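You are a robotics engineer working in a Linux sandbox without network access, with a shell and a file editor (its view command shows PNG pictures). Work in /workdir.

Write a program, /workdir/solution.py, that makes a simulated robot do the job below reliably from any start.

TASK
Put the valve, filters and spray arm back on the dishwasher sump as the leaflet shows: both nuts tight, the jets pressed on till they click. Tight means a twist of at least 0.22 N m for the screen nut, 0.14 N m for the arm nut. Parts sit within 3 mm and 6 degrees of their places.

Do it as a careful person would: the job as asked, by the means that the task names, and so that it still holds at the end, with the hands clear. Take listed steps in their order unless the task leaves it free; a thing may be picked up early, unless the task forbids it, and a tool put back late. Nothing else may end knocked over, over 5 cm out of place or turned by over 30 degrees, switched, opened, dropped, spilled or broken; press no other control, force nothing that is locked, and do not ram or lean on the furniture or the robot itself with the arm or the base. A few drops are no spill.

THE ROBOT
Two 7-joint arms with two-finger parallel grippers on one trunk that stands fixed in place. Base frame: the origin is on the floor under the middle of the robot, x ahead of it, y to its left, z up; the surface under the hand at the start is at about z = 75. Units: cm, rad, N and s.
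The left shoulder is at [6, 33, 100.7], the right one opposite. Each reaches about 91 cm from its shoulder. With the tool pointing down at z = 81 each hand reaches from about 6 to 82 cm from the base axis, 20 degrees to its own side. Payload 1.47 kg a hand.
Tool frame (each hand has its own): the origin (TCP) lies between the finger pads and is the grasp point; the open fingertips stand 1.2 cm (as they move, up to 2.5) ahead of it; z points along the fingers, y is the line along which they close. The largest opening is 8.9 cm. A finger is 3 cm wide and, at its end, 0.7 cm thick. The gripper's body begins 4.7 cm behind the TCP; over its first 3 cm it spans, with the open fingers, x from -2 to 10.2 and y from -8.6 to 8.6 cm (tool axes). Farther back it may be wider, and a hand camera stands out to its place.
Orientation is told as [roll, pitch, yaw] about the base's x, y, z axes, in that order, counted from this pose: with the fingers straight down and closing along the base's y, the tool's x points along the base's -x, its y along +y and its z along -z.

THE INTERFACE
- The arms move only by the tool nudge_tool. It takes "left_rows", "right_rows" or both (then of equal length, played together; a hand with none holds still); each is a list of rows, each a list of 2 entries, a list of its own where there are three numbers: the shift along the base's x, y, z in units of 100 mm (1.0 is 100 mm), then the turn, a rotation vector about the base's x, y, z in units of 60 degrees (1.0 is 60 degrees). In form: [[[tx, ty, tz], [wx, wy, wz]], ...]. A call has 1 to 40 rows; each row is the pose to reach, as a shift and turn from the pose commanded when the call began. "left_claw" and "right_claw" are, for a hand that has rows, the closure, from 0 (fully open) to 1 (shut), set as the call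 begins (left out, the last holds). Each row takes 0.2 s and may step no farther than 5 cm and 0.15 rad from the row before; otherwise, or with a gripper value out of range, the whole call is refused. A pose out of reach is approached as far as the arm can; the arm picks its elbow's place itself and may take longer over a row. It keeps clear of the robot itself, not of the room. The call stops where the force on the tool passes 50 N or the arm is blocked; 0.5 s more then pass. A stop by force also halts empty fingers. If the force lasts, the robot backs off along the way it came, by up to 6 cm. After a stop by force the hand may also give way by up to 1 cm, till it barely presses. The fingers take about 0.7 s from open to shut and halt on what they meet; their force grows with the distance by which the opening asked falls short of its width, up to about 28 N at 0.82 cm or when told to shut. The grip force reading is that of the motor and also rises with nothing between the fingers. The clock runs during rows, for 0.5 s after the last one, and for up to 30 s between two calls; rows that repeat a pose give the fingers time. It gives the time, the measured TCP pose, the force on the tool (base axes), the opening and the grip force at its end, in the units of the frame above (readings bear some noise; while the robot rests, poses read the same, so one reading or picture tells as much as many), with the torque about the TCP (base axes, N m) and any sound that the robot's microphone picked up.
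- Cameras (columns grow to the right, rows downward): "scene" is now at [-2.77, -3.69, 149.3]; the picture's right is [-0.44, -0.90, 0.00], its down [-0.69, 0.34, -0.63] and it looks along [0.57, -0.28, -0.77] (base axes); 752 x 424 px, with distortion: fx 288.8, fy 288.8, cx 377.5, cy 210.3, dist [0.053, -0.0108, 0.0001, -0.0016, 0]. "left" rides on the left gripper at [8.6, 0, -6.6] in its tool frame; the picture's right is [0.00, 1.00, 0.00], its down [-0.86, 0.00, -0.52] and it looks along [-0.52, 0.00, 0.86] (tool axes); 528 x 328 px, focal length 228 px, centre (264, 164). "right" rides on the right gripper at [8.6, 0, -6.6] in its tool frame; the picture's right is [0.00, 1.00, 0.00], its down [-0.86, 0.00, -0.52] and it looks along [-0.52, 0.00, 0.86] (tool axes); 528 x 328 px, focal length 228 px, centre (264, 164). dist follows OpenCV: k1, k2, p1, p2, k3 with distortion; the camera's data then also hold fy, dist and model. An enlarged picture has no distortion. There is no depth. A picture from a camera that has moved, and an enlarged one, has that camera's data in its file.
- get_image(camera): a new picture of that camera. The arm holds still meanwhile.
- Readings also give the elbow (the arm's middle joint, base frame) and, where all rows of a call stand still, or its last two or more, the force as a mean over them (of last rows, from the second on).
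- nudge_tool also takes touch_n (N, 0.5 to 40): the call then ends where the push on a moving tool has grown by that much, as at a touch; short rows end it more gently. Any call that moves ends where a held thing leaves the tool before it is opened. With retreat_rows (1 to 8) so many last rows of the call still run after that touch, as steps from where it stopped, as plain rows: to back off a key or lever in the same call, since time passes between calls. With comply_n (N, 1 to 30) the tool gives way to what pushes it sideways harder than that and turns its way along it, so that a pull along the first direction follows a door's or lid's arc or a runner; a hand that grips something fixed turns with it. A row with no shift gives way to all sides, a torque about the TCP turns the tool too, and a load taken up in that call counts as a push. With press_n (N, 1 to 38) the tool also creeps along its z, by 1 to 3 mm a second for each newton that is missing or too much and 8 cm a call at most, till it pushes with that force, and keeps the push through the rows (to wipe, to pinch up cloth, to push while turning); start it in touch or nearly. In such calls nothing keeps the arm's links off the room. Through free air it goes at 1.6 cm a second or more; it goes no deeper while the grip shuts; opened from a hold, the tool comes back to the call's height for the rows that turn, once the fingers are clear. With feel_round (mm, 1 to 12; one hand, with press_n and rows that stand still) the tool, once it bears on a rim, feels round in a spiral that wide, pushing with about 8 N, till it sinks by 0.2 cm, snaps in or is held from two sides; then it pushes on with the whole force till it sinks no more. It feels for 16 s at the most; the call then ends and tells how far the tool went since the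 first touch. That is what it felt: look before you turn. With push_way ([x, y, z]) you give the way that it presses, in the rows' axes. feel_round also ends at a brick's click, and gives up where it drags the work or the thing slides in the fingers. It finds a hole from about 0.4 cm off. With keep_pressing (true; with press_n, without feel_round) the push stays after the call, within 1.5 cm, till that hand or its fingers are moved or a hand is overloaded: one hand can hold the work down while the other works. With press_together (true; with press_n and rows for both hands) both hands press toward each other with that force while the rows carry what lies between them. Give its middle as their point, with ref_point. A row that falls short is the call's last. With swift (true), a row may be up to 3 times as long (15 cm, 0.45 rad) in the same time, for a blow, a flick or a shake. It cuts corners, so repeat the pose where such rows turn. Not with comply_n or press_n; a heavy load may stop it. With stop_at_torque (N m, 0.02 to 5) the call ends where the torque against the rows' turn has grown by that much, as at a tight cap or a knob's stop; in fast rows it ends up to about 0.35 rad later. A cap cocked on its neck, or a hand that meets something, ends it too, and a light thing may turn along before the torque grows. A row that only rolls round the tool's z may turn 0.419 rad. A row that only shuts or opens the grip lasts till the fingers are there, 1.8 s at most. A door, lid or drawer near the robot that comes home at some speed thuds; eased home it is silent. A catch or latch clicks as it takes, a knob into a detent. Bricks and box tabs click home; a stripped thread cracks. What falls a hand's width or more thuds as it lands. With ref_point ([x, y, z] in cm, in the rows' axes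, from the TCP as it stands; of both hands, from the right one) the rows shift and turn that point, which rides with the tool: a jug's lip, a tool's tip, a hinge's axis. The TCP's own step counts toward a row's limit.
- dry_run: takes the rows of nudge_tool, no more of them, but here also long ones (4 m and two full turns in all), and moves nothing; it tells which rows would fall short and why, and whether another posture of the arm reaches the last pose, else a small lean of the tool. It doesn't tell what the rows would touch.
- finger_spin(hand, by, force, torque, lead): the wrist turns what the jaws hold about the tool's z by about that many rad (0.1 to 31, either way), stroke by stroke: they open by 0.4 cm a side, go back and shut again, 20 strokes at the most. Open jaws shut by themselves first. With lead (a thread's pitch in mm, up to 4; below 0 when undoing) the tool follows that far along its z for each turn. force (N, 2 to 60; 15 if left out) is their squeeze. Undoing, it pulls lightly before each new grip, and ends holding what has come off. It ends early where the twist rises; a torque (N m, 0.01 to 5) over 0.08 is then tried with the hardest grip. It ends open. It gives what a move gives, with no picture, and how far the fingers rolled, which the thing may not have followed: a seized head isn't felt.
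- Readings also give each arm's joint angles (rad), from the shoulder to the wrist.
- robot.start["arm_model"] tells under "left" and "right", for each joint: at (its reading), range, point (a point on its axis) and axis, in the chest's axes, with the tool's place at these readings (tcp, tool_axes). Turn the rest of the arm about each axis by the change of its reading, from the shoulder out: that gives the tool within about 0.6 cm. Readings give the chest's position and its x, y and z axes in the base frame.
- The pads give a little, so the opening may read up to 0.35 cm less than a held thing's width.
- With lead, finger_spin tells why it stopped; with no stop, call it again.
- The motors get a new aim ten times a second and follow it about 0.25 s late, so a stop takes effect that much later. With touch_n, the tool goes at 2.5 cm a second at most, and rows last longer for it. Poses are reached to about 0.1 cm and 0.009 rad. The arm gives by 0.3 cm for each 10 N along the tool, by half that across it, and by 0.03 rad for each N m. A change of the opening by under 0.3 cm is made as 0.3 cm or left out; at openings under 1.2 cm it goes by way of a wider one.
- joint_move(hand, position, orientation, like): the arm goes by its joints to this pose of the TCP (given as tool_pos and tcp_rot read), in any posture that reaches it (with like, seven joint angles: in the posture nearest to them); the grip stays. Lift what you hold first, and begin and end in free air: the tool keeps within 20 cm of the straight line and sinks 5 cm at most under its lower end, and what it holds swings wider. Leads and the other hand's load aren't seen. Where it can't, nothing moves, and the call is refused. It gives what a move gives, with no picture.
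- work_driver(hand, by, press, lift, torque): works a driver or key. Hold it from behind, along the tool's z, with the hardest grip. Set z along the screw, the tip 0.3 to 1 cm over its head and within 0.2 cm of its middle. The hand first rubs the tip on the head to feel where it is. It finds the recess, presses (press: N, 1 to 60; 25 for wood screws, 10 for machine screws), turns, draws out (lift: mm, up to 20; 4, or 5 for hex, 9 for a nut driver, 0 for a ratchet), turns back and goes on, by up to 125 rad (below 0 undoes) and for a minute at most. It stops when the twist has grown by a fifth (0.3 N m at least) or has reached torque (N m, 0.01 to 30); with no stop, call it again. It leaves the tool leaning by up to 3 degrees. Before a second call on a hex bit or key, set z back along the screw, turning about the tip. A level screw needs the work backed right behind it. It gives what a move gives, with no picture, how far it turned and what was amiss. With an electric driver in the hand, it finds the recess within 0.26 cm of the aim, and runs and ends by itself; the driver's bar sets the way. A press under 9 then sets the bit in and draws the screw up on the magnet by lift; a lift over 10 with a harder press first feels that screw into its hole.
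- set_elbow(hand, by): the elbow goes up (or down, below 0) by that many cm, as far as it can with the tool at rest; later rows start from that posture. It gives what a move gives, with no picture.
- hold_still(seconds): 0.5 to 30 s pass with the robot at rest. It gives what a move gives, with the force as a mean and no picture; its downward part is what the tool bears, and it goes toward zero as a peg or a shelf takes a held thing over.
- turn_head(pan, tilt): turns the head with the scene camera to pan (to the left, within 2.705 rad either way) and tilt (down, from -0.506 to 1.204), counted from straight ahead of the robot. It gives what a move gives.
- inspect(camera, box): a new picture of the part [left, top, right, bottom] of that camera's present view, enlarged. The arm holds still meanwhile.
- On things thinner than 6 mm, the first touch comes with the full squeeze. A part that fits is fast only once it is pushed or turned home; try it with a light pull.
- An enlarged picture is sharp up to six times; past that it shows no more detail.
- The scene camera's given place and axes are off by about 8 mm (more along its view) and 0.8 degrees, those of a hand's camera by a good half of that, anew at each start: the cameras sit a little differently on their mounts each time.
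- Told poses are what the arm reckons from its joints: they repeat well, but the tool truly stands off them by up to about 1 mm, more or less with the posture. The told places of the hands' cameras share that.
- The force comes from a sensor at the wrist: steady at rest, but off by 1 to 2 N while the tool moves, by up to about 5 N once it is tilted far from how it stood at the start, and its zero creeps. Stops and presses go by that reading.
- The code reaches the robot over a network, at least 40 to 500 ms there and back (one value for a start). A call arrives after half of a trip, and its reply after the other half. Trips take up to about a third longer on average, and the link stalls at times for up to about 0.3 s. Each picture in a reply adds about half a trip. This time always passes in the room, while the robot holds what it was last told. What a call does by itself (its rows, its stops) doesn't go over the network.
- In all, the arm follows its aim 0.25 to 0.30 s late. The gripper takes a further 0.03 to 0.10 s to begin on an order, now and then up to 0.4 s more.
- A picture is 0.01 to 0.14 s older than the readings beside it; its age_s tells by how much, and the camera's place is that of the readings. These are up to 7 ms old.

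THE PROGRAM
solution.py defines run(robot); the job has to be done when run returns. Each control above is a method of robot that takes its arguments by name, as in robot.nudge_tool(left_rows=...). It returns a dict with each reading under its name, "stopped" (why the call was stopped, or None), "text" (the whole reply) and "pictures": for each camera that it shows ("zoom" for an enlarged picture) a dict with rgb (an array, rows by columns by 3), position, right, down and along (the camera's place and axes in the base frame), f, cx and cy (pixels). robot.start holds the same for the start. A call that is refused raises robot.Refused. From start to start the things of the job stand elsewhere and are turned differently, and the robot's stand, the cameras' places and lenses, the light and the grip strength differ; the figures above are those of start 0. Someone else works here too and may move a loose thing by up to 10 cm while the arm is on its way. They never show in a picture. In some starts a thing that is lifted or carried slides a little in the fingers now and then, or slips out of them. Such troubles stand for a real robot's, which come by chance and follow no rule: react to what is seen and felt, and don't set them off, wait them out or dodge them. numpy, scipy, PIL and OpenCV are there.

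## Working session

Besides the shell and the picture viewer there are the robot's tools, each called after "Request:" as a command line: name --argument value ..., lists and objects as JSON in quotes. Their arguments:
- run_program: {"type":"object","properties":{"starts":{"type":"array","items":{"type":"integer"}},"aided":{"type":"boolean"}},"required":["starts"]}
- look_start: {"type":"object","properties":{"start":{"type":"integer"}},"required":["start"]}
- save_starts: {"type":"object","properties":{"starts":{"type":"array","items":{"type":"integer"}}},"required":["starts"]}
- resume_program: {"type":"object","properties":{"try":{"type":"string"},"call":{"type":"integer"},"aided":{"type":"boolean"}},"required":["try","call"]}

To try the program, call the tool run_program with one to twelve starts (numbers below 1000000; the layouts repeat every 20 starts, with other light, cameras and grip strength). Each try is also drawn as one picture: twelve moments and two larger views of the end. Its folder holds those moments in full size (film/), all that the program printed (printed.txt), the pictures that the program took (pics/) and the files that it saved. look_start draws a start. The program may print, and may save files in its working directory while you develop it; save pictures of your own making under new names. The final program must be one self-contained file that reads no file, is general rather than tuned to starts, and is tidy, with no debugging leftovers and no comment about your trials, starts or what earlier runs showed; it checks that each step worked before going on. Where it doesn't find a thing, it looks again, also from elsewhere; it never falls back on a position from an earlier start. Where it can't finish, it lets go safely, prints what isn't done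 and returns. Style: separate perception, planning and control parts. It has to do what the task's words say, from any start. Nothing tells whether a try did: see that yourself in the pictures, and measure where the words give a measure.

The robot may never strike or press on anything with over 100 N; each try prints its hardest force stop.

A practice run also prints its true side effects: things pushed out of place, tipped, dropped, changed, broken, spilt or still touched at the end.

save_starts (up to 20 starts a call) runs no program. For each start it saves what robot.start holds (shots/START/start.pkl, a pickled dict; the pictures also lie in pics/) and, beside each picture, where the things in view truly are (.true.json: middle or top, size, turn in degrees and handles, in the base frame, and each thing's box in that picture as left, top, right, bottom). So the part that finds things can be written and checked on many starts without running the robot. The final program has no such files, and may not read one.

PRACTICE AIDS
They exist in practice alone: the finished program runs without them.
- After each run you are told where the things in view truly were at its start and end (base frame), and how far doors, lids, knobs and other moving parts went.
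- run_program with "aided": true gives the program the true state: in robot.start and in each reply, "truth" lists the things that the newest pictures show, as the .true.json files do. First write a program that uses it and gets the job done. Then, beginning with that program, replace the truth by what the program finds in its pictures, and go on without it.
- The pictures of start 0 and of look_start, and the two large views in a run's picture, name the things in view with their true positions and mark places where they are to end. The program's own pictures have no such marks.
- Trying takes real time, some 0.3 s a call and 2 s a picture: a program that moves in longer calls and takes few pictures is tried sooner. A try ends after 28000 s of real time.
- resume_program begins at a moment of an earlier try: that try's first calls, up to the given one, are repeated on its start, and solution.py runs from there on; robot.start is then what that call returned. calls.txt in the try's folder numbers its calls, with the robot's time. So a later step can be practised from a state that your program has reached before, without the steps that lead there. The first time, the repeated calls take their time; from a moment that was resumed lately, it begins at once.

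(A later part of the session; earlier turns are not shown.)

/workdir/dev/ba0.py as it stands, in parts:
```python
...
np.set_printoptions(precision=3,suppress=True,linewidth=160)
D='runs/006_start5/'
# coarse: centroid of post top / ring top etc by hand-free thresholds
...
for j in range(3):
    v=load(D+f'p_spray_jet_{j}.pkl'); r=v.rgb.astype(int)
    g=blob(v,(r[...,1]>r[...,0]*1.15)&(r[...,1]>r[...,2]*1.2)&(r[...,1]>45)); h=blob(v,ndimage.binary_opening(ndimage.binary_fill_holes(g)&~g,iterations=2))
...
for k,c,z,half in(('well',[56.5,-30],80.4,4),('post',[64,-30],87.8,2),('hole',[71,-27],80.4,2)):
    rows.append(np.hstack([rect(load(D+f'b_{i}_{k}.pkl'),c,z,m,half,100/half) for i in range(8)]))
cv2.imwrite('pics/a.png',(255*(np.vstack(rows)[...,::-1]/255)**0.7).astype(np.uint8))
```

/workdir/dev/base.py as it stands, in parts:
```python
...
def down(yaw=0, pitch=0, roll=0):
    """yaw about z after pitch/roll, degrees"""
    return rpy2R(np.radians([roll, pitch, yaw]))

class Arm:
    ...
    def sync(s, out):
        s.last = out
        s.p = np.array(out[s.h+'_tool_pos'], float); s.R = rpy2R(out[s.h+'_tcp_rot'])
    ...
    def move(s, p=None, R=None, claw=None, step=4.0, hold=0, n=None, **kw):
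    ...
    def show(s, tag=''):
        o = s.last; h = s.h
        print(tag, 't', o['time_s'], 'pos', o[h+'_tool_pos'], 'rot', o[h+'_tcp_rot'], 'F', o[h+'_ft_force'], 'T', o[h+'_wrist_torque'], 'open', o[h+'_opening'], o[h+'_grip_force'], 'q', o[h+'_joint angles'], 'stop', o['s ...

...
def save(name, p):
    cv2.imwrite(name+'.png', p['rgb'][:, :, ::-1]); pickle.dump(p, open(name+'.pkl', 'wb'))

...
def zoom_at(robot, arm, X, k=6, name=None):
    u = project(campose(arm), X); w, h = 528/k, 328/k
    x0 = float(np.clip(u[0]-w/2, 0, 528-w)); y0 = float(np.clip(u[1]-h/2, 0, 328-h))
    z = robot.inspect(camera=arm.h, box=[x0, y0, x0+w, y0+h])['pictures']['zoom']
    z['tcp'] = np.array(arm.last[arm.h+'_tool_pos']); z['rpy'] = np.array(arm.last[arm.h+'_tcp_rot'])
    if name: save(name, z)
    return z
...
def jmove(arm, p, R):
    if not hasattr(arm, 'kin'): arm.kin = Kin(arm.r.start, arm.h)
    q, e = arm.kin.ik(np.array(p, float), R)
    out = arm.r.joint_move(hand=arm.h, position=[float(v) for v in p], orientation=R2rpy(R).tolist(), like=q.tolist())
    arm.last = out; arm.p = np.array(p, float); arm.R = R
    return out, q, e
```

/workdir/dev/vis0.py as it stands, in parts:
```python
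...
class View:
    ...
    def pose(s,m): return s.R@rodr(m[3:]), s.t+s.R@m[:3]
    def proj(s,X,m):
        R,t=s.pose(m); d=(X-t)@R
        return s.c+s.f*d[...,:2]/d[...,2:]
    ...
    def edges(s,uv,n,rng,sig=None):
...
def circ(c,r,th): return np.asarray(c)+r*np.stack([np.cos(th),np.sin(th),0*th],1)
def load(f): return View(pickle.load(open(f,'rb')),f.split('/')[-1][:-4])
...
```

View /workdir/pics/a.png

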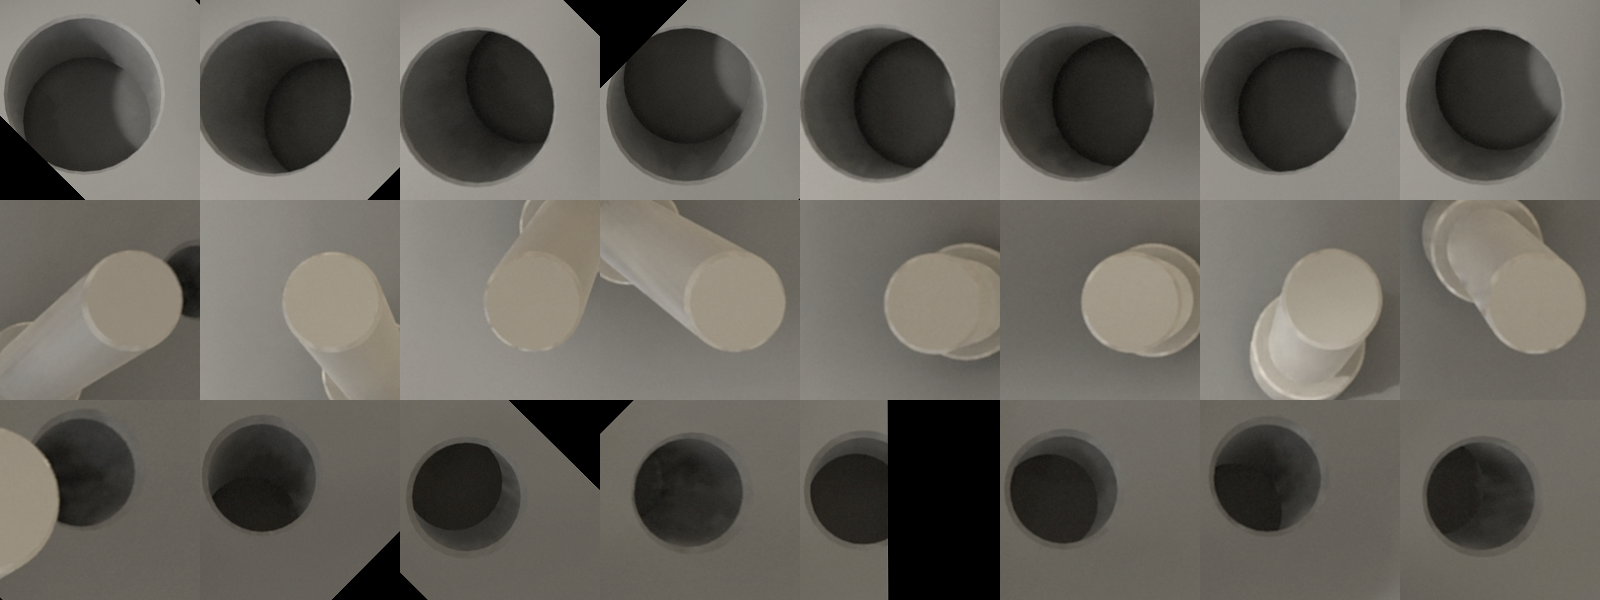

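```bash
cd /workdir && cat > dev/ba1.py <<'E'
import sys; sys.path.insert(0,'dev')
from vis0 import *
np.set_printoptions(precision=3,suppress=True,linewidth=160)
D='runs/006_start5/'
N=72; TH=(np.arange(N)+.5)*2*np.pi/N
def turned(prof,lines,at,eye):
    prof=np.array(prof,float); P=[];Tn=[]
    e=eye-at; a=np.arctan2(e[1],e[0]); rho=np.hypot(e[0],e[1])
    for i in lines:
        P.append(circ([0,0,prof[i,1]],prof[i,0],TH)); Tn.append(circ([0,0,0],1,TH+np.pi/2))
    for i in lines:
        if i+1 in lines and prof[i+1,1]-prof[i,1]>0.3:
            (r0,z0),(r1,z1)=prof[i],prof[i+1]
            c=np.clip((r0+(r1-r0)*(e[2]-z0)/(z1-z0))/rho,-1,1)
            for sg in(-1,1):
                th=a+sg*np.arccos(c); u=np.linspace(.1,.9,16)[:,None]
                A=np.array([r0*np.cos(th),r0*np.sin(th),z0]);B=np.array([r1*np.cos(th),r1*np.sin(th),z1])
                P.append(A+u*(B-A)); Tn.append(np.tile((B-A)/np.linalg.norm(B-A),(16,1)))
    return np.vstack(P)+at,np.vstack(Tn)
def visible(prof,at,P,eye):
    prof=np.array(prof,float); lo=prof.min(0)*[0,1]; S=200
    im=np.zeros((int((prof[:,1].max()-lo[1])*S)+9,int(prof[:,0].max()*S)+9),np.uint8)
    cv2.fillPoly(im,[np.round((prof-lo)*S).astype(np.int32)+[0,3]],1); im=cv2.erode(im,np.ones((5,5),np.uint8))
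    d=eye-P; d/=np.linalg.norm(d,axis=1)[:,None]
    s=np.r_[.04,.08,.13,np.arange(.2,9,.15)]
    Q=P[:,None]+s[None,:,None]*d[:,None]-at
    r=np.clip(np.round(np.hypot(Q[...,0],Q[...,1])*S).astype(int),0,im.shape[1]-1); z=np.clip(np.round((Q[...,2]-lo[1])*S).astype(int)+3,0,im.shape[0]-1)
    return ~im[z,r].any(1)
G=dict(top=80.0,wx=56,wy=-30,wr=3.05,wc=.1,hx=70.5,hy=-27,hr=1.1,hc=.1,px=64.6,py=-30,pr=1.0,pc=.1,ptop=87.8,br=1.35,bz=82,bc=.1,
 vx=37.5,vy=-18.4,vr=1.0,vh=2.55,vc=.15,vz=75, jx=39.9,jy=-13.1,jr=1.0,jh=.9,jt=1.5,jr2=.4,jr3=.2,jz=75,
 rx=36.4,ry=-36.2,rr=1.8,ri=1.05,rc=.08,rh=.8,rz=75, fx=44.4,fy=-27.7,fr=2.9,fi=2.5,fc=.08,fh=5.6,fz=75,cx=33.9,cy=-24.4,cr=2.4,ci=2.0,ch=5.0,cz=75,
 m0=-.324,m1=.449,m2=.03,m3=-.004,m4=.01,m5=-.002)
def models(g):
    return dict(
     well=([(g['wr']+g['wc'],g['top']),(g['wr'],g['top']-g['wc']),(g['wr'],75),(9,75),(9,g['top'])],[0,1],[g['wx'],g['wy'],0]),
     hole=([(g['hr']+g['hc'],g['top']),(g['hr'],g['top']-g['hc']),(g['hr'],75),(9,75),(9,g['top'])],[0,1],[g['hx'],g['hy'],0]),
     post=([(0,g['top']),(g['br'],g['top']),(g['br'],g['bz']-g['bc']),(g['br']-g['bc'],g['bz']),(g['pr'],g['bz']),(g['pr'],g['ptop']-g['pc']),(g['pr']-g['pc'],g['ptop']),(0,g['ptop'])],[1,2,3,4,5,6],[g['px'],g['py'],0]),
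     valve=([(0,0),(g['vr'],0),(g['vr'],g['vh']-g['vc']),(g['vr']-g['vc'],g['vh']),(0,g['vh'])],[1,2,3],[g['vx'],g['vy'],g['vz']]),
     jet=([(0,0),(g['jr'],0),(g['jr'],g['jh']),(g['jr2'],g['jt']),(g['jr3'],g['jt']),(0,g['jt'])],[1,2,3,4],[g['jx'],g['jy'],g['jz']]),
     ring=([(g['rr'],0),(g['rr'],g['rh']),(g['ri']+g['rc'],g['rh']),(g['ri'],g['rh']-g['rc']),(g['ri'],0)],[0,1,2,3],[g['rx'],g['ry'],g['rz']]),
     fine=([(0,0),(g['fr'],0),(g['fr'],g['fh']),(g['fi']+g['fc'],g['fh']),(g['fi'],g['fh']-g['fc']),(g['fi'],.3),(0,.3)],[2,3,4],[g['fx'],g['fy'],g['fz']]),
     coarse=([(0,0),(g['cr'],0),(g['cr'],g['ch']),(g['ci'],g['ch']),(g['ci'],.3),(0,.3)],[1,2,3],[g['cx'],g['cy'],g['cz']]),
    )
V=[(load(D+f'b_{i}_{k}.pkl'),k) for i in range(8) for k in('well','post','hole')]
for k,n in(('valve','check_valve'),('jet','spray_jet'),('ring','thrust_ring'),('fine','fine_filter'),('coarse','coarse_filter')):
    V+=[(load(D+f'p_{n}_{j}.pkl'),k) for j in range(3)]
keys=list(G); x0=np.array([G[k] for k in keys],float); x=x0.copy()
def pts(v,k,g,M):
    m=np.array([g[f'm{i}'] for i in range(6)]); prof,lines,at=M[k]; eye=v.pose(m)[1]
    P,Tn=turned(prof,lines,np.array(at),eye); return P,Tn,m,eye
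for it,rng in enumerate((25,16,10,8,6,4,4,3,3)):
    g=dict(zip(keys,x)); M=models(g); obs=[]
    for v,k in V:
        P,Tn,m,eye=pts(v,k,g,M); vis=visible(M[k][0],np.array(M[k][2]),P,eye)
        u=v.proj(P,m); t=v.proj(P+.01*Tn,m)-u; n=np.stack([t[:,1],-t[:,0]],1)/np.linalg.norm(t,axis=1)[:,None]
        e,ok,b=v.edges(u,n,rng,rng*.6); ok&=vis&(b>.1)
        obs.append((ok,e[ok],n[ok],np.minimum(b[ok],.5)*2))
    free=np.array([it>=2 or k[0]=='m' or k[1:] in 'xy' or k in('top','ptop') for k in keys])
    def res(y,per=False):
        xx=x.copy(); xx[free]=y; g=dict(zip(keys,xx)); M=models(g); out=[]
        for (v,k),(ok,e,n,w) in zip(V,obs):
            P,_,m,_=pts(v,k,g,M); r=((v.proj(P[ok],m)-e)*n).sum(1); out.append(r if per else r*w)
        if per: return out
        return np.concatenate(out+[(xx-x0)*1.0,(xx-x0)[[k[1:]=='z' and k!='bz' for k in keys]]*10])
    x[free]=least_squares(res,x[free],loss='soft_l1',f_scale=max(1,rng/6),max_nfev=6).x
print({k:round(float(a),3) for k,a in zip(keys,x)})
print([(v.name,round(float(np.median(abs(r))),2)) for (v,k),r in zip(V,res(x[free],True))])
pickle.dump(dict(zip(keys,x)),open('dev/g5.pkl','wb'))
g=dict(zip(keys,x)); M=models(g); ims=[]
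for v,k in V[3:6]+V[18:21]+V[24::3]+V[26::3]:
    P,Tn,m,eye=pts(v,k,g,M); vis=visible(M[k][0],np.array(M[k][2]),P,eye); im=(255*(v.rgb[...,::-1]/255)**.7).astype(np.uint8).copy()
    for u in v.proj(P[vis],m): cv2.circle(im,tuple(np.round(u*16).astype(int)),14,(255,255,0),-1,cv2.LINE_AA,4)
    ims.append(im[:,64:464])
cv2.imwrite('pics/a.png',np.vstack([np.hstack(ims[i:i+4]) for i in range(0,16,4)]))
E
time python3 dev/ba1.py
```

```text
{'top': 81.135, 'wx': 55.889, 'wy': -30.049, 'wr': 3.005, 'wc': -0.0, 'hx': 70.165, 'hy': -26.825, 'hr': 1.035, 'hc': 0.0, 'px': 64.661, 'py': -30.025, 'pr': 1.008, 'pc': -0.001, 'ptop': 87.718, 'br': 1.408, 'bz': 82.857, 'bc': -0.003, 'vx': 37.666, 'vy': -18.358, 'vr': 0.996, 'vh': 2.394, 'vc': 0.154, 'vz': 75.17, 'jx': 40.023, 'jy': -13.104, 'jr': 1.005, 'jh': 0.895, 'jt': 1.508, 'jr2': 0.402, 'jr3': 0.192, 'jz': 74.995, 'rx': 36.568, 'ry': -36.21, 'rr': 1.802, 'ri': 1.038, 'rc': 0.083, 'rh': 0.805, 'rz': 74.984, 'fx': 44.572, 'fy': -27.738, 'fr': 2.904, 'fi': 2.424, 'fc': 0.08, 'fh': 5.607, 'fz': 75.0, 'cx': 34.118, 'cy': -24.411, 'cr': 2.384, 'ci': 2.053, 'ch': 4.576, 'cz': 75.233, 'm0': -0.258, 'm1': 0.395, 'm2': 0.17, 'm3': -0.005, 'm4': 0.005, 'm5': -0.004}
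[('b_0_well', 0.87), ('b_0_post', 0.36), ('b_0_hole', 0.37), ('b_1_well', 0.71), ('b_1_post', 0.31), ('b_1_hole', 0.61), ('b_2_well', 0.88), ('b_2_post', 0.33), ('b_2_hole', 0.39), ('b_3_well', 0.78), ('b_3_post', 0.52), ('b_3_hole', 0.16), ('b_4_well', 0.58), ('b_4_post', 0.16), ('b_4_hole', 0.17), ('b_5_well', 0.69), ('b_5_post', 0.41), ('b_5_hole', 0.35), ('b_6_well', 0.66), ('b_6_post', 0.33), ('b_6_hole', 0.48), ('b_7_well', 0.71), ('b_7_post', 0.24), ('b_7_hole', 0.35), ('p_check_valve_0', 0.78), ('p_check_valve_1', 0.24), ('p_check_valve_2', 0.57), ('p_spray_jet_0', 0.39), ('p_spray_jet_1', 0.43), ('p_spray_jet_2', 0.55), ('p_thrust_ring_0', 0.34), ('p_thrust_ring_1', 0.37), ('p_thrust_ring_2', 0.25), ('p_fine_filter_0', 0.62), ('p_fine_filter_1', 0.87), ('p_fine_filter_2', 0.78), ('p_coarse_filter_0', 0.66), ('p_coarse_filter_1', 0.45), ('p_coarse_filter_2', 0.57)]
real	0m25.839s
user	0m31.645s
sys	0m0.459s
```

View /workdir/pics/a.png

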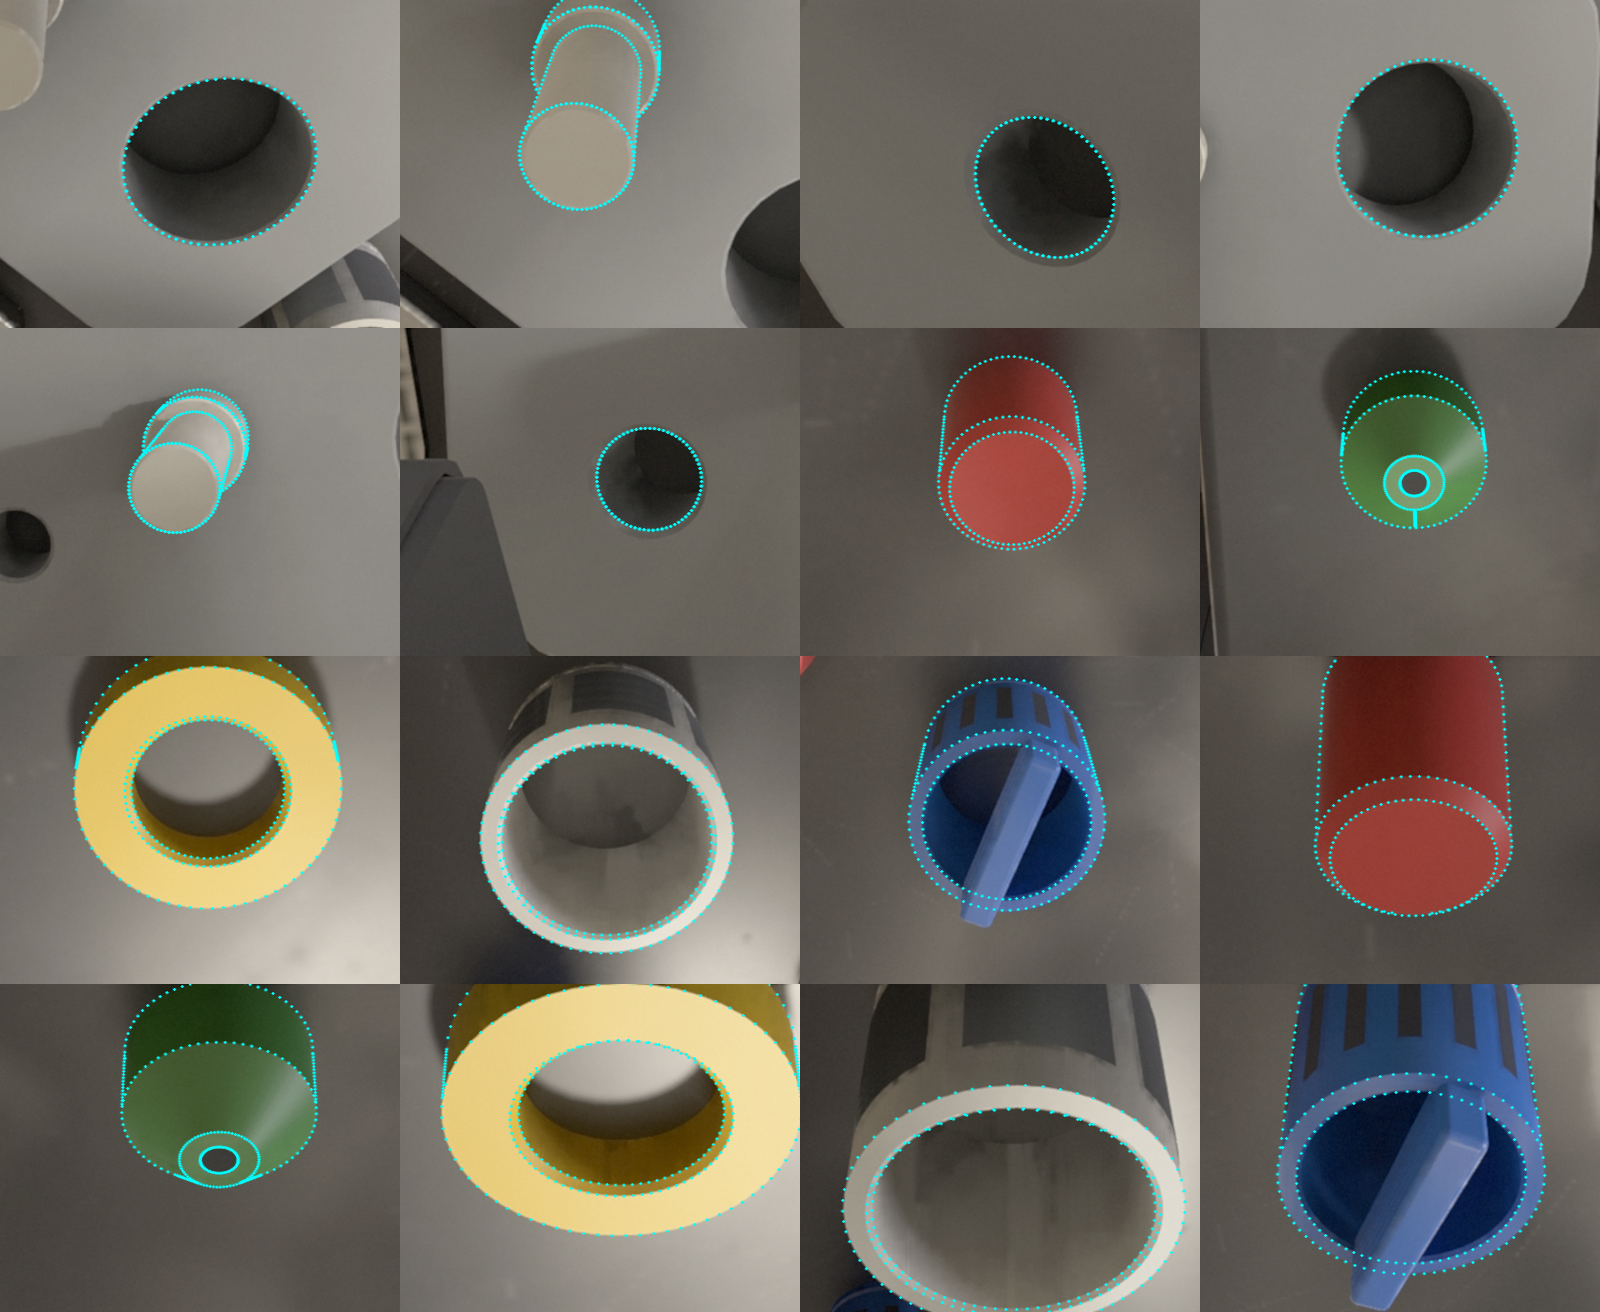

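```bash
cd /workdir && cat > dev/r2.py <<'E'
import sys; sys.path.insert(0,'dev')
from vis0 import *
D='runs/006_start5/'
g=pickle.load(open('dev/g5.pkl','rb')); m=np.array([g[f'm{i}'] for i in range(6)])
def rect2(v,c,yaw,z,hx,hy,s,grid=1):
    a=(np.arange(int(2*hx*s))+0.5)/s-hx; b=(np.arange(int(2*hy*s))+0.5)/s-hy
    X,Y=np.meshgrid(a,-b); C,S=np.cos(np.radians(yaw)),np.sin(np.radians(yaw))
    P=np.stack([C*X-S*Y+c[0],S*X+C*Y+c[1],0*X+z],-1)
    u=v.proj(P,m).astype(np.float32)
    im=cv2.remap(v.rgb,u[...,0],u[...,1],cv2.INTER_CUBIC); im=(255*(im[...,::-1]/255)**.7).astype(np.uint8).copy()
    for x in np.arange(-int(hx),hx,grid):
        for y in np.arange(-int(hy),hy,grid):
            cv2.circle(im,(int((x+hx)*s),int((hy-y)*s)),1 if x and y else 2,(0,255,255) if x and y else (0,0,255),-1)
    return im
a=rect2(load(D+'scr0.pkl'),[84.55,-32.8],-84,75.3,12,7.5,40)
b=rect2(load(D+'scr0.pkl'),[84.55,-32.8],-84,76.9,12,7.5,40)[:,:400]
c=[rect2(load(D+f'arm{j}.pkl'),np.array([66.75,-15.4])+d*np.array([np.cos(.052),np.sin(.052)]),3,76.7,3,3,75) for j,d in enumerate((-13,0,13))]
d=[rect2(load(D+'p_screen_nut_1.pkl'),[38.95,-54.2],24,76.8,3,3,75),rect2(load(D+'p_arm_nut_1.pkl'),[50.35,-46.8],-95,77,3,3,75),rect2(load(D+'p_coarse_filter_0.pkl'),[34.1,-24.4],159,81,3,3,75)]
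cv2.imwrite('pics/a.png',np.vstack([np.hstack([a,b])[:,:1350],np.hstack(c),np.hstack(d)]))
E
python3 dev/r2.py
```

```text
(no output)
```

View /workdir/pics/a.png

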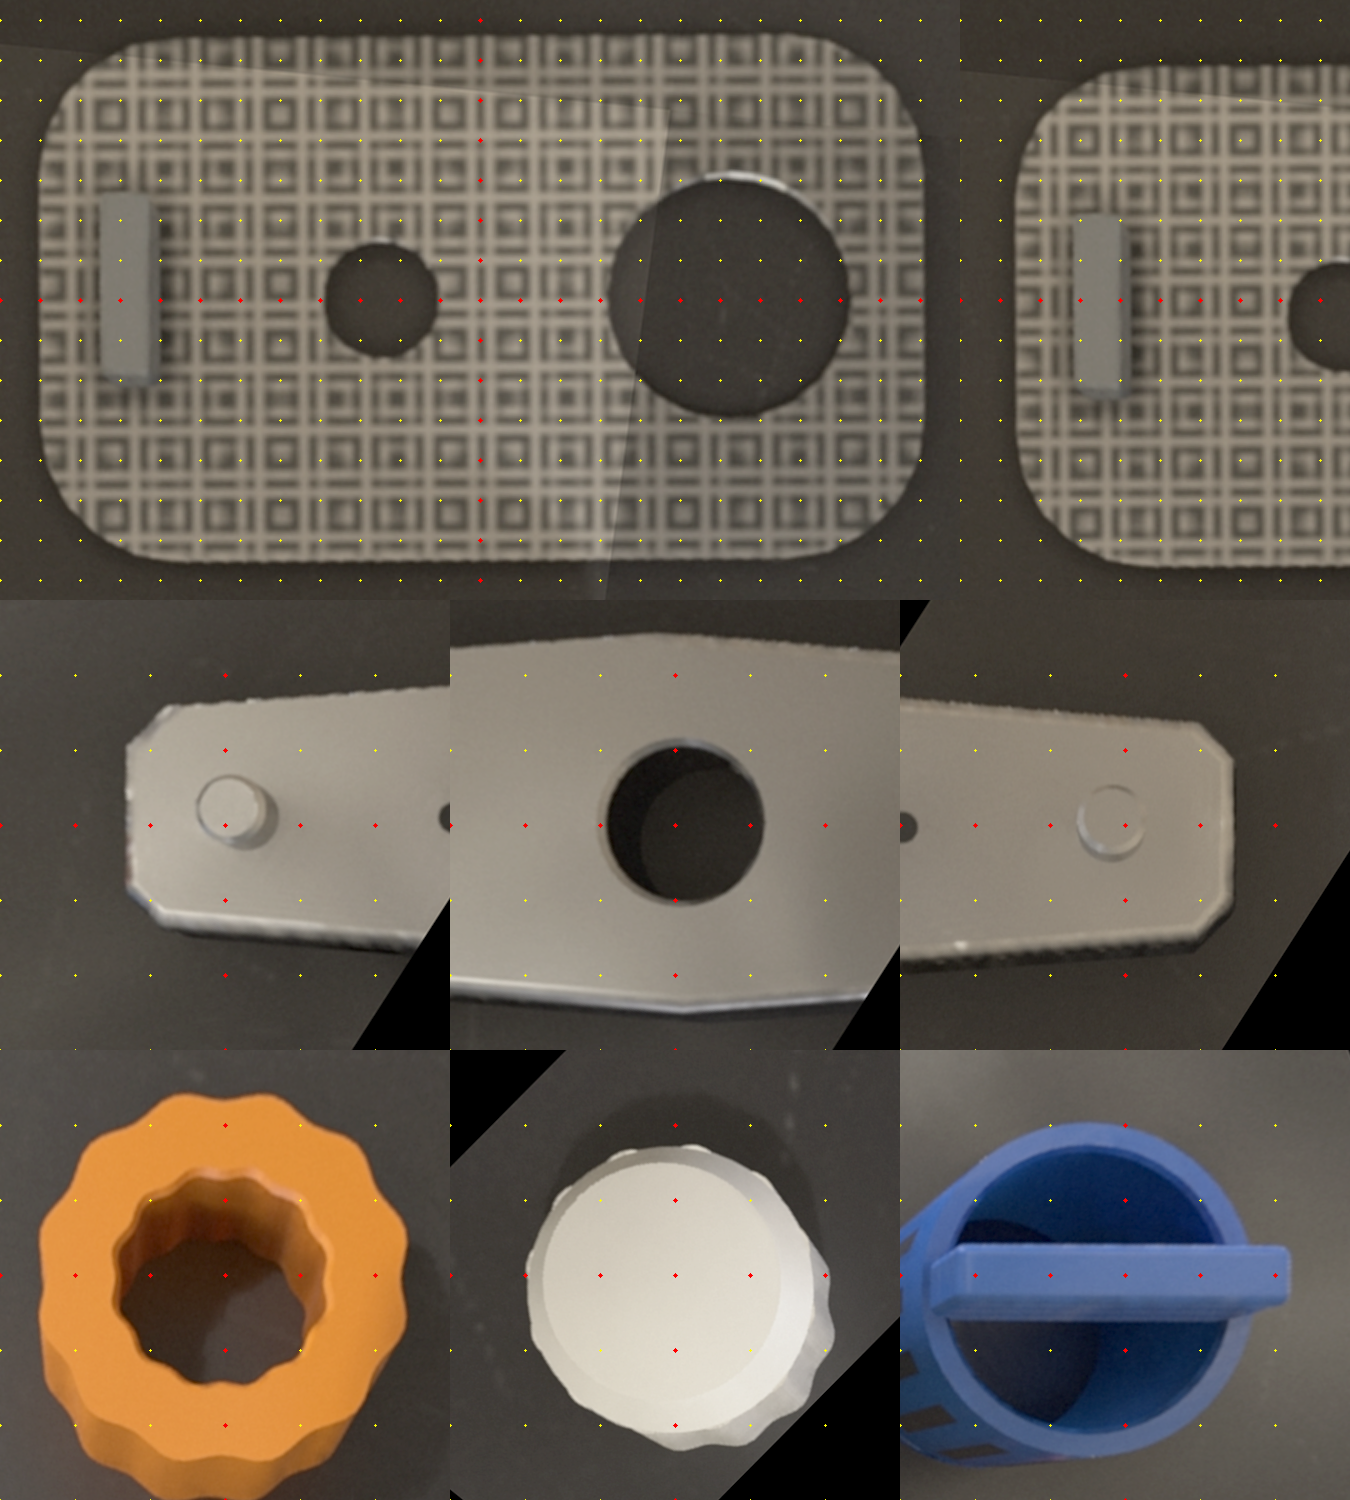

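```bash
cd /workdir && cat >> dev/base.py <<'E'

def tip(w): return float(np.sqrt(5.5**2-(w/2-0.9)**2)-3.0)
def claw(w): return float(np.clip(1-w/8.88,0,1))
def go(A, p=None, R=None, **kw):
    A.sync(A.last); o = A.move(p, R, **kw); A.sync(o); return o
def fine(A, p, R):
    for i in range(3):
        go(A, p, R)
        if np.linalg.norm(A.p-p) < 0.025: break
def say(A, tag):
    o=A.last; h=A.h
    extra=[l for l in o['text'].split('\n') if not l.startswith(('left','right','chest','head','time_s'))]
    print(tag, o['time_s'], o[h+'_tool_pos'], o[h+'_tcp_rot'], 'F', o[h+'_ft_force'], 'T', o[h+'_wrist_torque'], 'w', o[h+'_opening'], o[h+'_grip_force'], extra or '')
def tr(robot, *names):
    o = robot.get_image(camera='right')
    print('   ', [(t['name'], t['centre'], t['yaw'], t['tilt']) for t in o['truth'] if t['name'] in names])
def pick(A, xy, ztip, w, yaw, pre=1.5, up=95):
    R=down(yaw); z=ztip+tip(w)
    go(A, [*A.p[:2], max(up,A.p[2])], claw=claw(w+pre))
    jmove(A, [*xy, up], R); fine(A, np.array([*xy, z+4]), R)
    go(A, [*xy, z], R, step=1, touch_n=5); say(A,'down')
    go(A, claw=1, hold=4); say(A,'grip')
    go(A, [*xy, up], R); say(A,'lift')
def lower(A, xy, z0, z1, R, n=4):
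    fine(A, np.array([*xy, z0]), R); say(A,'over')
    go(A, [*xy, z1], R, step=0.3, touch_n=n); say(A,'lower')
E
cat > dev/x2.py <<'E'
POST=np.array([64.66,-30.03]); HOLE=np.array([70.165,-26.825]); WELL=np.array([55.89,-30.05])
def run(robot):
    L = Arm(robot,'left'); A = Arm(robot,'right')
    L.move([35,30,112], down(0))
    A.move([45,-35,112], down(30))
    pick(A,[37.666,-18.358],76.5,2.0,180)
    zoom_at(robot,A,A.p+[0,0,-2.5],3,'h_valve')
    jmove(A,[*HOLE,95],down(180)); go(A,[*HOLE,88])
    zoom_at(robot,A,A.p+[0,0,-4],2.5,'h_valve2')
    lower(A,HOLE,85.5,83.8,down(180))
    go(A,claw=claw(3),hold=4); say(A,'open'); go(A,[*HOLE,92]); tr(robot,'check valve','dishwasher sump')
    zoom_at(robot,A,[*HOLE,81.2],5,'s_valve')
    # screen
    c=np.array([84.55,-32.8]); a=np.radians(-84); ex=np.array([np.cos(a),np.sin(a)]); ey=np.array([-ex[1],ex[0]])
    hd=c-8.55*ex; R=down(186,25); tcp=np.array([*(hd-0.8*ey),78.4])
    jmove(A,tcp+[-4,0,18],R); go(A,tcp+[0,0,5],R,claw=claw(3)); go(A,tcp,R,step=1,touch_n=5); say(A,'down')
    save('arm_far',robot.get_image(camera='scene')['pictures']['scene'])
    go(A,claw=1,hold=4); say(A,'grip')
    go(A,tcp+[0,0,15],R,step=2,hold=2); say(A,'lift'); tr(robot,'filter screen')
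    off=tcp[:2]-(c-2.5*ex)
    go(A,[*(POST+off),93.4],R,step=2); fine(A,np.array([*(POST+off),92.2]),R); tr(robot,'filter screen')
    save('h_scr',robot.get_image(camera='right')['pictures']['right'])
    go(A,[*(POST+off),84.4],R,step=0.3,touch_n=4); say(A,'lower');  tr(robot,'filter screen')
    go(A,claw=claw(3),hold=4); go(A,A.p+[0,0,12]); tr(robot,'filter screen','dishwasher sump')
E
cat dev/base.py dev/x2.py > solution.py
```

```text
(no output)
```

Request:
run_program --starts '[5]' --aided true

```text
start 5: the program ran to its end; ended at 65 s after 40 calls; force stops 0; side effects: none; picture: runs/007_start5/film.png
truly, at the start (base frame, cm): check valve middle [37.5, -18.4, 76.3], turned -58.0 degrees; filter screen middle [84.4, -32.8, 75.9], turned -84.0 degrees; fine filter middle [44.4, -27.7, 77.8], turned 112.0 degrees; coarse filter middle [33.9, -24.4, 78.0], turned 159.0 degrees; thrust ring middle [36.4, -36.2, 75.4], turned -120.0 degrees; spray arm middle [66.6, -15.4, 76.1], turned -177.0 degrees; thrust ring middle [23.2, -10.5, 75.4], turned -38.0 degrees; screen nut middle [38.8, -54.2, 75.9], turned 24.0 degrees; arm nut middle [50.2, -46.8, 76.0], turned -95.0 degrees; spray jet middle [39.9, -13.1, 75.7], turned -92.0 degrees; spray jet middle [45.8, -19.1, 75.7], turned -43.0 degrees; dishwasher leaflet middle [68.0, -61.9, 88.3], turned 178.0 degrees; dishwasher sump middle [62.0, -32.2, 81.4], turned -180.0 degrees
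truly, at the end (base frame, cm): check valve middle [70.1, -26.8, 79.9], turned -55.0 degrees; filter screen middle [64.8, -32.6, 82.1], turned -84.0 degrees; fine filter middle [44.4, -27.7, 77.8], turned 112.0 degrees; coarse filter middle [33.9, -24.4, 78.0], turned 159.0 degrees; thrust ring middle [36.4, -36.2, 75.4], turned -120.0 degrees; spray arm middle [66.6, -15.4, 76.1], turned -177.0 degrees; thrust ring middle [23.2, -10.5, 75.4], turned -38.0 degrees; screen nut middle [38.8, -54.2, 75.9], turned 24.0 degrees; arm nut middle [50.2, -46.8, 76.0], turned -95.0 degrees; spray jet middle [39.9, -13.1, 75.7], turned -92.0 degrees; spray jet middle [45.8, -19.1, 75.7], turned -43.0 degrees; dishwasher sump middle [62.0, -32.2, 81.4], turned 180.0 degrees; dishwasher leaflet middle [68.0, -61.9, 88.3], turned 178.0 degrees
down 15.9 [37.63, -18.31, 79.0] [-0.002, 0.0, 3.142] F [0.2, 0.2, 0.3] T [-0.02, 0.03, 0.02] w 3.47 0.0 
grip 18.0 [37.63, -18.31, 79.03] [-0.002, 0.0, 3.14] F [0.2, 0.3, 0.5] T [-0.05, 0.03, 0.02] w 1.96 27.5 
lift 19.6 [37.62, -18.37, 95.01] [0.002, 0.004, 3.142] F [0.5, 0.2, 0.1] T [-0.02, 0.07, 0.0] w 1.96 27.8 
over 27.6 [70.12, -26.86, 85.55] [0.004, 0.002, 3.142] F [-0.2, 0.1, 0.0] T [-0.01, -0.04, 0.01] w 1.96 28.2 
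lower 29.7 [70.17, -26.83, 83.79] [-0.004, 0.007, 3.142] F [-0.2, 0.1, 0.5] T [-0.01, -0.02, 0.01] w 1.96 27.8 
open 31.7 [70.18, -26.84, 83.82] [-0.004, 0.007, 3.142] F [-0.3, 0.2, 0.6] T [-0.02, -0.04, 0.01] w 3.05 0.1 
    [('check valve', [70.1, -26.8, 79.9], -55.0, 0), ('dishwasher sump', [62.0, -32.2, 81.4], 180.0, 0)]
down 40.5 [82.89, -24.32, 78.47] [-0.004, 0.443, -3.035] F [0.2, 0.0, 0.6] T [0.01, 0.06, 0.02] w 3.05 0.0 
grip 43.0 [82.87, -24.34, 78.42] [-0.002, 0.442, -3.035] F [-0.2, -0.2, 0.3] T [0.1, -0.03, 0.0] w 1.2 28.3 
lift 45.8 [82.9, -24.35, 93.42] [-0.004, 0.435, -3.035] F [0.4, -0.1, -0.9] T [0.1, 0.08, 0.03] w 1.2 28.6 
    [('filter screen', [84.4, -32.8, 90.6], -84.0, 1)]
    [('filter screen', [64.8, -32.5, 89.4], -84.0, 1)]
lower 59.6 [63.24, -24.07, 84.86] [0.008, 0.442, -3.028] F [-0.8, 0.8, 3.0] T [0.03, 0.23, 0.04] w 1.2 27.8 ["stopped in row 27 (right hand): the force on the tool changed by as much as was asked; the commanded pose now lies on the row's line, as far along as the tool got"]
    [('filter screen', [64.8, -32.6, 82.2], -84.0, 0)]
    [('filter screen', [64.8, -32.6, 82.1], -84.0, 0), ('dishwasher sump', [62.0, -32.2, 81.4], 180.0, 0)]
```

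```bash
cd /workdir && sed -i "s|if not hasattr(arm, 'kin'): arm.kin = Kin(arm.r.start, arm.h)|if not hasattr(arm, 'kin'): arm.kin = Kin(arm.r.start if 'arm_model' in arm.r.start else pickle.load(open('/workdir/shots/5/start.pkl','rb')), arm.h)|" dev/base.py && tail -3 runs/007_start5/calls.txt && cat > dev/x3.py <<'E'
POST=np.array([64.66,-30.03]); HOLE=np.array([70.165,-26.825]); WELL=np.array([55.89,-30.05])
def run(robot):
    A = Arm(robot,'right')
    a=np.radians(96); hd=POST+6.05*np.array([np.cos(a),np.sin(a)]); R=down(276)
    z=81.7+tip(4.4)
    jmove(A,[*hd,97],R); go(A,claw=claw(6)); fine(A,np.array([*hd,z+2]),R); go(A,[*hd,z],R,step=1,touch_n=5); say(A,'down')
    go(A,claw=claw(4.4-0.4),hold=4); say(A,'grip')
    n=24; rows=[[[0,0,0],[0,0,-96/60*k/n]] for k in range(1,n+1)]
    o=robot.nudge_tool(right_rows=rows, ref_point=[*(POST-A.p[:2]),0]); A.sync(o); say(A,'turned')
    go(A,claw=claw(6),hold=3); go(A,A.p+[0,0,10]); tr(robot,'filter screen','dishwasher sump')
    zoom_at(robot,A,[*WELL,81.5],4,'s_screen')
    pick(A,[38.96,-54.2],75.6,5.0,120,up=97)
    zoom_at(robot,A,A.p+[0,0,-2],2,'h_snut')
    jmove(A,[*POST,97],down(180)); go(A,[*POST,93])
    zoom_at(robot,A,A.p+[0,0,-3],2,'h_snut2')
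    lower(A,POST,91.5,84.3,down(180)); tr(robot,'screen nut')
    o=robot.finger_spin(hand='right',by=6.28,force=15,torque=0.3,lead=3); A.sync(o); say(A,'spin'); tr(robot,'screen nut','filter screen','dishwasher sump')
E
cat dev/base.py dev/x3.py > solution.py
```

```text
38 62.5 s nudge_tool
39 64.0 s nudge_tool
40 64.3 s get_image
```

Request:
resume_program --try "runs/007_start5" --call 39 --aided true

```text
start 5: the program ran to its end; ended at 135 s after 31 calls; force stops 0; side effects: none; picture: runs/008_start5/film.png
truly, at the start (base frame, cm): check valve middle [37.5, -18.4, 76.3], turned -58.0 degrees; filter screen middle [84.4, -32.8, 75.9], turned -84.0 degrees; fine filter middle [44.4, -27.7, 77.8], turned 112.0 degrees; coarse filter middle [33.9, -24.4, 78.0], turned 159.0 degrees; thrust ring middle [36.4, -36.2, 75.4], turned -120.0 degrees; spray arm middle [66.6, -15.4, 76.1], turned -177.0 degrees; thrust ring middle [23.2, -10.5, 75.4], turned -38.0 degrees; screen nut middle [38.8, -54.2, 75.9], turned 24.0 degrees; arm nut middle [50.2, -46.8, 76.0], turned -95.0 degrees; spray jet middle [39.9, -13.1, 75.7], turned -92.0 degrees; spray jet middle [45.8, -19.1, 75.7], turned -43.0 degrees; dishwasher leaflet middle [68.0, -61.9, 88.3], turned 178.0 degrees; dishwasher sump middle [62.0, -32.2, 81.4], turned -180.0 degrees
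truly, at the end (base frame, cm): check valve middle [70.1, -26.8, 79.9], turned -55.0 degrees; filter screen middle [62.1, -30.0, 82.1], turned 180.0 degrees; fine filter middle [44.4, -27.7, 77.8], turned 112.0 degrees; coarse filter middle [33.9, -24.4, 78.0], turned 159.0 degrees; thrust ring middle [36.4, -36.2, 75.4], turned -120.0 degrees; spray arm middle [66.6, -15.4, 76.1], turned -177.0 degrees; thrust ring middle [23.2, -10.5, 75.4], turned -38.0 degrees; screen nut middle [64.5, -30.0, 82.8], turned 76.0 degrees; arm nut middle [50.2, -46.8, 76.0], turned -95.0 degrees; spray jet middle [39.9, -13.1, 75.7], turned -92.0 degrees; spray jet middle [45.8, -19.1, 75.7], turned -43.0 degrees; dishwasher sump middle [62.0, -32.1, 81.4], turned -180.0 degrees; dishwasher leaflet middle [68.0, -61.9, 88.3], turned 178.0 degrees
down 73.5 [64.06, -24.08, 83.98] [-0.005, -0.002, -1.462] F [-0.3, 0.1, 0.2] T [-0.01, -0.05, 0.02] w 6.05 0.0 
grip 75.8 [64.04, -24.03, 84.04] [0.0, -0.002, -1.462] F [-0.1, -0.1, 0.3] T [-0.01, -0.06, 0.01] w 4.4 15.5 
turned 81.4 [70.67, -30.06, 84.03] [-0.002, -0.002, -3.14] F [-1.7, -0.3, 0.3] T [0.02, -0.05, 0.03] w 4.4 15.5 
    [('filter screen', [62.1, -30.0, 82.1], 180.0, 0), ('dishwasher sump', [62.0, -32.2, 81.4], 180.0, 0)]
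down 95.5 [38.94, -54.22, 77.8] [0.002, 0.002, 2.092] F [-0.1, 0.0, 0.4] T [0.01, -0.02, 0.01] w 6.55 0.0 
grip 97.7 [38.94, -54.22, 77.82] [0.002, 0.002, 2.091] F [0.0, 0.0, 0.3] T [0.01, 0.0, 0.01] w 4.96 27.5 
lift 99.6 [39.02, -54.19, 96.97] [0.0, 0.002, 2.101] F [0.0, -0.1, -0.2] T [0.01, 0.0, 0.0] w 4.96 27.8 
over 108.3 [64.65, -30.09, 91.51] [0.002, 0.0, -3.14] F [-0.4, 0.4, 0.2] T [-0.04, -0.08, 0.01] w 4.87 26.1 
lower 114.0 [64.63, -30.02, 84.96] [0.0, -0.002, -3.142] F [-0.5, 0.3, 0.4] T [-0.04, 0.01, 0.0] w 4.87 26.0 ["stopped in row 25 (right hand): the force on the tool changed by as much as was asked; the commanded pose now lies on the row's line, as far along as the tool got"]
    [('screen nut', [64.5, -30.0, 83.0], 77.0, 0)]
spin 134.2 [64.58, -30.01, 84.81] [0.002, -0.005, 0.005] F [-0.4, 0.0, 0.5] T [0.01, -0.06, 0.01] w 7.25 0.1 ['fingers rolled: 6.283', 'strokes: 3']
    [('filter screen', [62.1, -30.0, 82.1], 180.0, 0), ('screen nut', [64.5, -30.0, 82.8], 76.0, 0), ('dishwasher sump', [62.0, -32.1, 81.4], -180.0, 0)]
```

```bash
cd /workdir && tail -3 runs/008_start5/calls.txt && cat > dev/x3.py <<'E'
POST=np.array([64.66,-30.03]); HOLE=np.array([70.165,-26.825]); WELL=np.array([55.89,-30.05])
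def run(robot):
    A = Arm(robot,'right'); say(A,'start'); A.show()
    for i in range(3):
        o=robot.finger_spin(hand='right',by=6.28,force=15,torque=0.3,lead=2); A.sync(o); say(A,'spin'); A.show(); tr(robot,'screen nut','filter screen','dishwasher sump')
        if o['stopped']: break
    print(o['text'][-600:])
    print({k:v for k,v in o.items() if not k.startswith(('left','right','chest','text','truth'))})
E
cat dev/base.py dev/x3.py > solution.py
```

```text
68 114.3 s get_image
69 134.2 s finger_spin
70 134.5 s get_image
```

Request:
resume_program --try "runs/008_start5" --call 69 --aided true

```text
start 5: the program ran to its end; ended at 228 s after 6 calls; force stops 0; side effects: none; picture: runs/009_start5/film.png
truly, at the start (base frame, cm): check valve middle [37.5, -18.4, 76.3], turned -58.0 degrees; filter screen middle [84.4, -32.8, 75.9], turned -84.0 degrees; fine filter middle [44.4, -27.7, 77.8], turned 112.0 degrees; coarse filter middle [33.9, -24.4, 78.0], turned 159.0 degrees; thrust ring middle [36.4, -36.2, 75.4], turned -120.0 degrees; spray arm middle [66.6, -15.4, 76.1], turned -177.0 degrees; thrust ring middle [23.2, -10.5, 75.4], turned -38.0 degrees; screen nut middle [38.8, -54.2, 75.9], turned 24.0 degrees; arm nut middle [50.2, -46.8, 76.0], turned -95.0 degrees; spray jet middle [39.9, -13.1, 75.7], turned -92.0 degrees; spray jet middle [45.8, -19.1, 75.7], turned -43.0 degrees; dishwasher leaflet middle [68.0, -61.9, 88.3], turned 178.0 degrees; dishwasher sump middle [62.0, -32.2, 81.4], turned -180.0 degrees
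truly, at the end (base frame, cm): filter screen middle [62.0, -30.0, 82.1], turned 180.0 degrees; fine filter middle [44.4, -27.7, 77.8], turned 112.0 degrees; coarse filter middle [33.9, -24.4, 78.0], turned 159.0 degrees; thrust ring middle [36.4, -36.2, 75.4], turned -120.0 degrees; spray arm middle [66.6, -15.4, 76.1], turned -177.0 degrees; thrust ring middle [23.2, -10.5, 75.4], turned -38.0 degrees; screen nut middle [64.5, -30.0, 82.4], turned -114.0 degrees; arm nut middle [50.2, -46.8, 76.0], turned -95.0 degrees; spray jet middle [39.9, -13.1, 75.7], turned -92.0 degrees; spray jet middle [45.8, -19.1, 75.7], turned -43.0 degrees; dishwasher sump middle [62.0, -32.2, 81.4], turned -180.0 degrees; dishwasher leaflet middle [68.0, -61.9, 88.3], turned 178.0 degrees
[64.55, -30.03, 85.31] rot [0.004, 0.002, -0.003] F [0.0, 0.1, 0.1] T [0.0, 0.0, 0.01] open 7.36 0.0 q [0.492, 0.571, -0.538, 1.682, 0.342, 0.984, 2.978] stop None
spin 163.4 [64.59, -30.03, 85.13] [0.011, 0.0, 0.0] F [-0.1, -0.4, -0.2] T [0.07, -0.02, 0.0] w 7.36 0.0 ['fingers rolled: 6.283', 'strokes: 3']
 t 163.4 pos [64.59, -30.03, 85.13] rot [0.011, 0.0, 0.0] F [-0.1, -0.4, -0.2] T [0.07, -0.02, 0.0] open 7.36 0.0 q [0.489, 0.571, -0.532, 1.686, 0.351, 0.979, 2.969] stop None
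    [('filter screen', [62.1, -30.0, 82.1], 180.0, 0), ('screen nut', [64.5, -30.0, 82.7], 83.0, 0), ('dishwasher sump', [62.0, -32.1, 81.4], -180.0, 0)]
spin 192.5 [64.56, -30.0, 85.01] [0.002, -0.003, 0.009] F [-0.3, 0.3, 0.4] T [-0.04, -0.05, 0.01] w 7.36 0.1 ['fingers rolled: 6.283', 'strokes: 3']
 t 192.5 pos [64.56, -30.0, 85.01] rot [0.002, -0.003, 0.009] F [-0.3, 0.3, 0.4] T [-0.04, -0.05, 0.01] open 7.36 0.1 q [0.494, 0.571, -0.534, 1.691, 0.342, 0.969, 2.967] stop None
    [('filter screen', [62.1, -30.0, 82.1], 180.0, 0), ('screen nut', [64.5, -30.0, 82.5], 83.0, 0), ('dishwasher sump', [62.0, -32.1, 81.4], 180.0, 0)]
spin 226.9 [64.57, -30.04, 84.96] [-0.004, -0.009, 2.892] F [-0.2, -0.2, -0.2] T [0.04, -0.04, 0.01] w 7.31 0.1 ['fingers rolled: 3.176', 'strokes: 4', 'stopped: the twist at the wrist rose to the torque asked for']
 t 226.9 pos [64.57, -30.04, 84.96] rot [-0.004, -0.009, 2.892] F [-0.2, -0.2, -0.2] T [0.04, -0.04, 0.01] open 7.31 0.1 q [0.07, 0.515, -0.024, 1.686, 0.021, 0.948, 0.284] stop the twist at the wrist rose to the torque asked for
    [('filter screen', [62.0, -30.0, 82.1], 180.0, 0), ('screen nut', [64.5, -30.0, 82.4], -114.0, 0), ('dishwasher sump', [62.0, -32.2, 81.4], -180.0, 0)]
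left_elbow: [-5.7, 38.1, 127.61]
right_tool_pos: [64.57, -30.04, 84.96]
right_tcp_rot: [-0.004, -0.009, 2.892]
right_ft_force: [-0.2, -0.2, -0.2]
right_mean force: [-0.05, -0.15, -0.01]
right_wrist_torque: [0.04, -0.04, 0.01]
right_opening: 7.31
right_grip_force: 0.1
right_joint angles: [0.07, 0.515, -0.024, 1.686, 0.021, 0.948, 0.284]
right_elbow: [25.0, -31.78, 123.59]
chest position: [0.01, -0.01, 100.7]
chest axes: [[1.0, 0.0, 0.0], [0.0, 1.0, 0.0], [0.0, 0.0, 1.0]]
head pan, tilt: [-0.599, 1.009]
fingers rolled: 3.176
strokes: 4
stopped: the twist at the wrist rose to the torque asked for
{'stopped': 'the twist at the wrist rose to the torque asked for', 'time_s': 226.9, 'head pan, tilt': [-0.599, 1.009], 'fingers rolled': 3.176, 'strokes': 4, 'pictures': {}}
```

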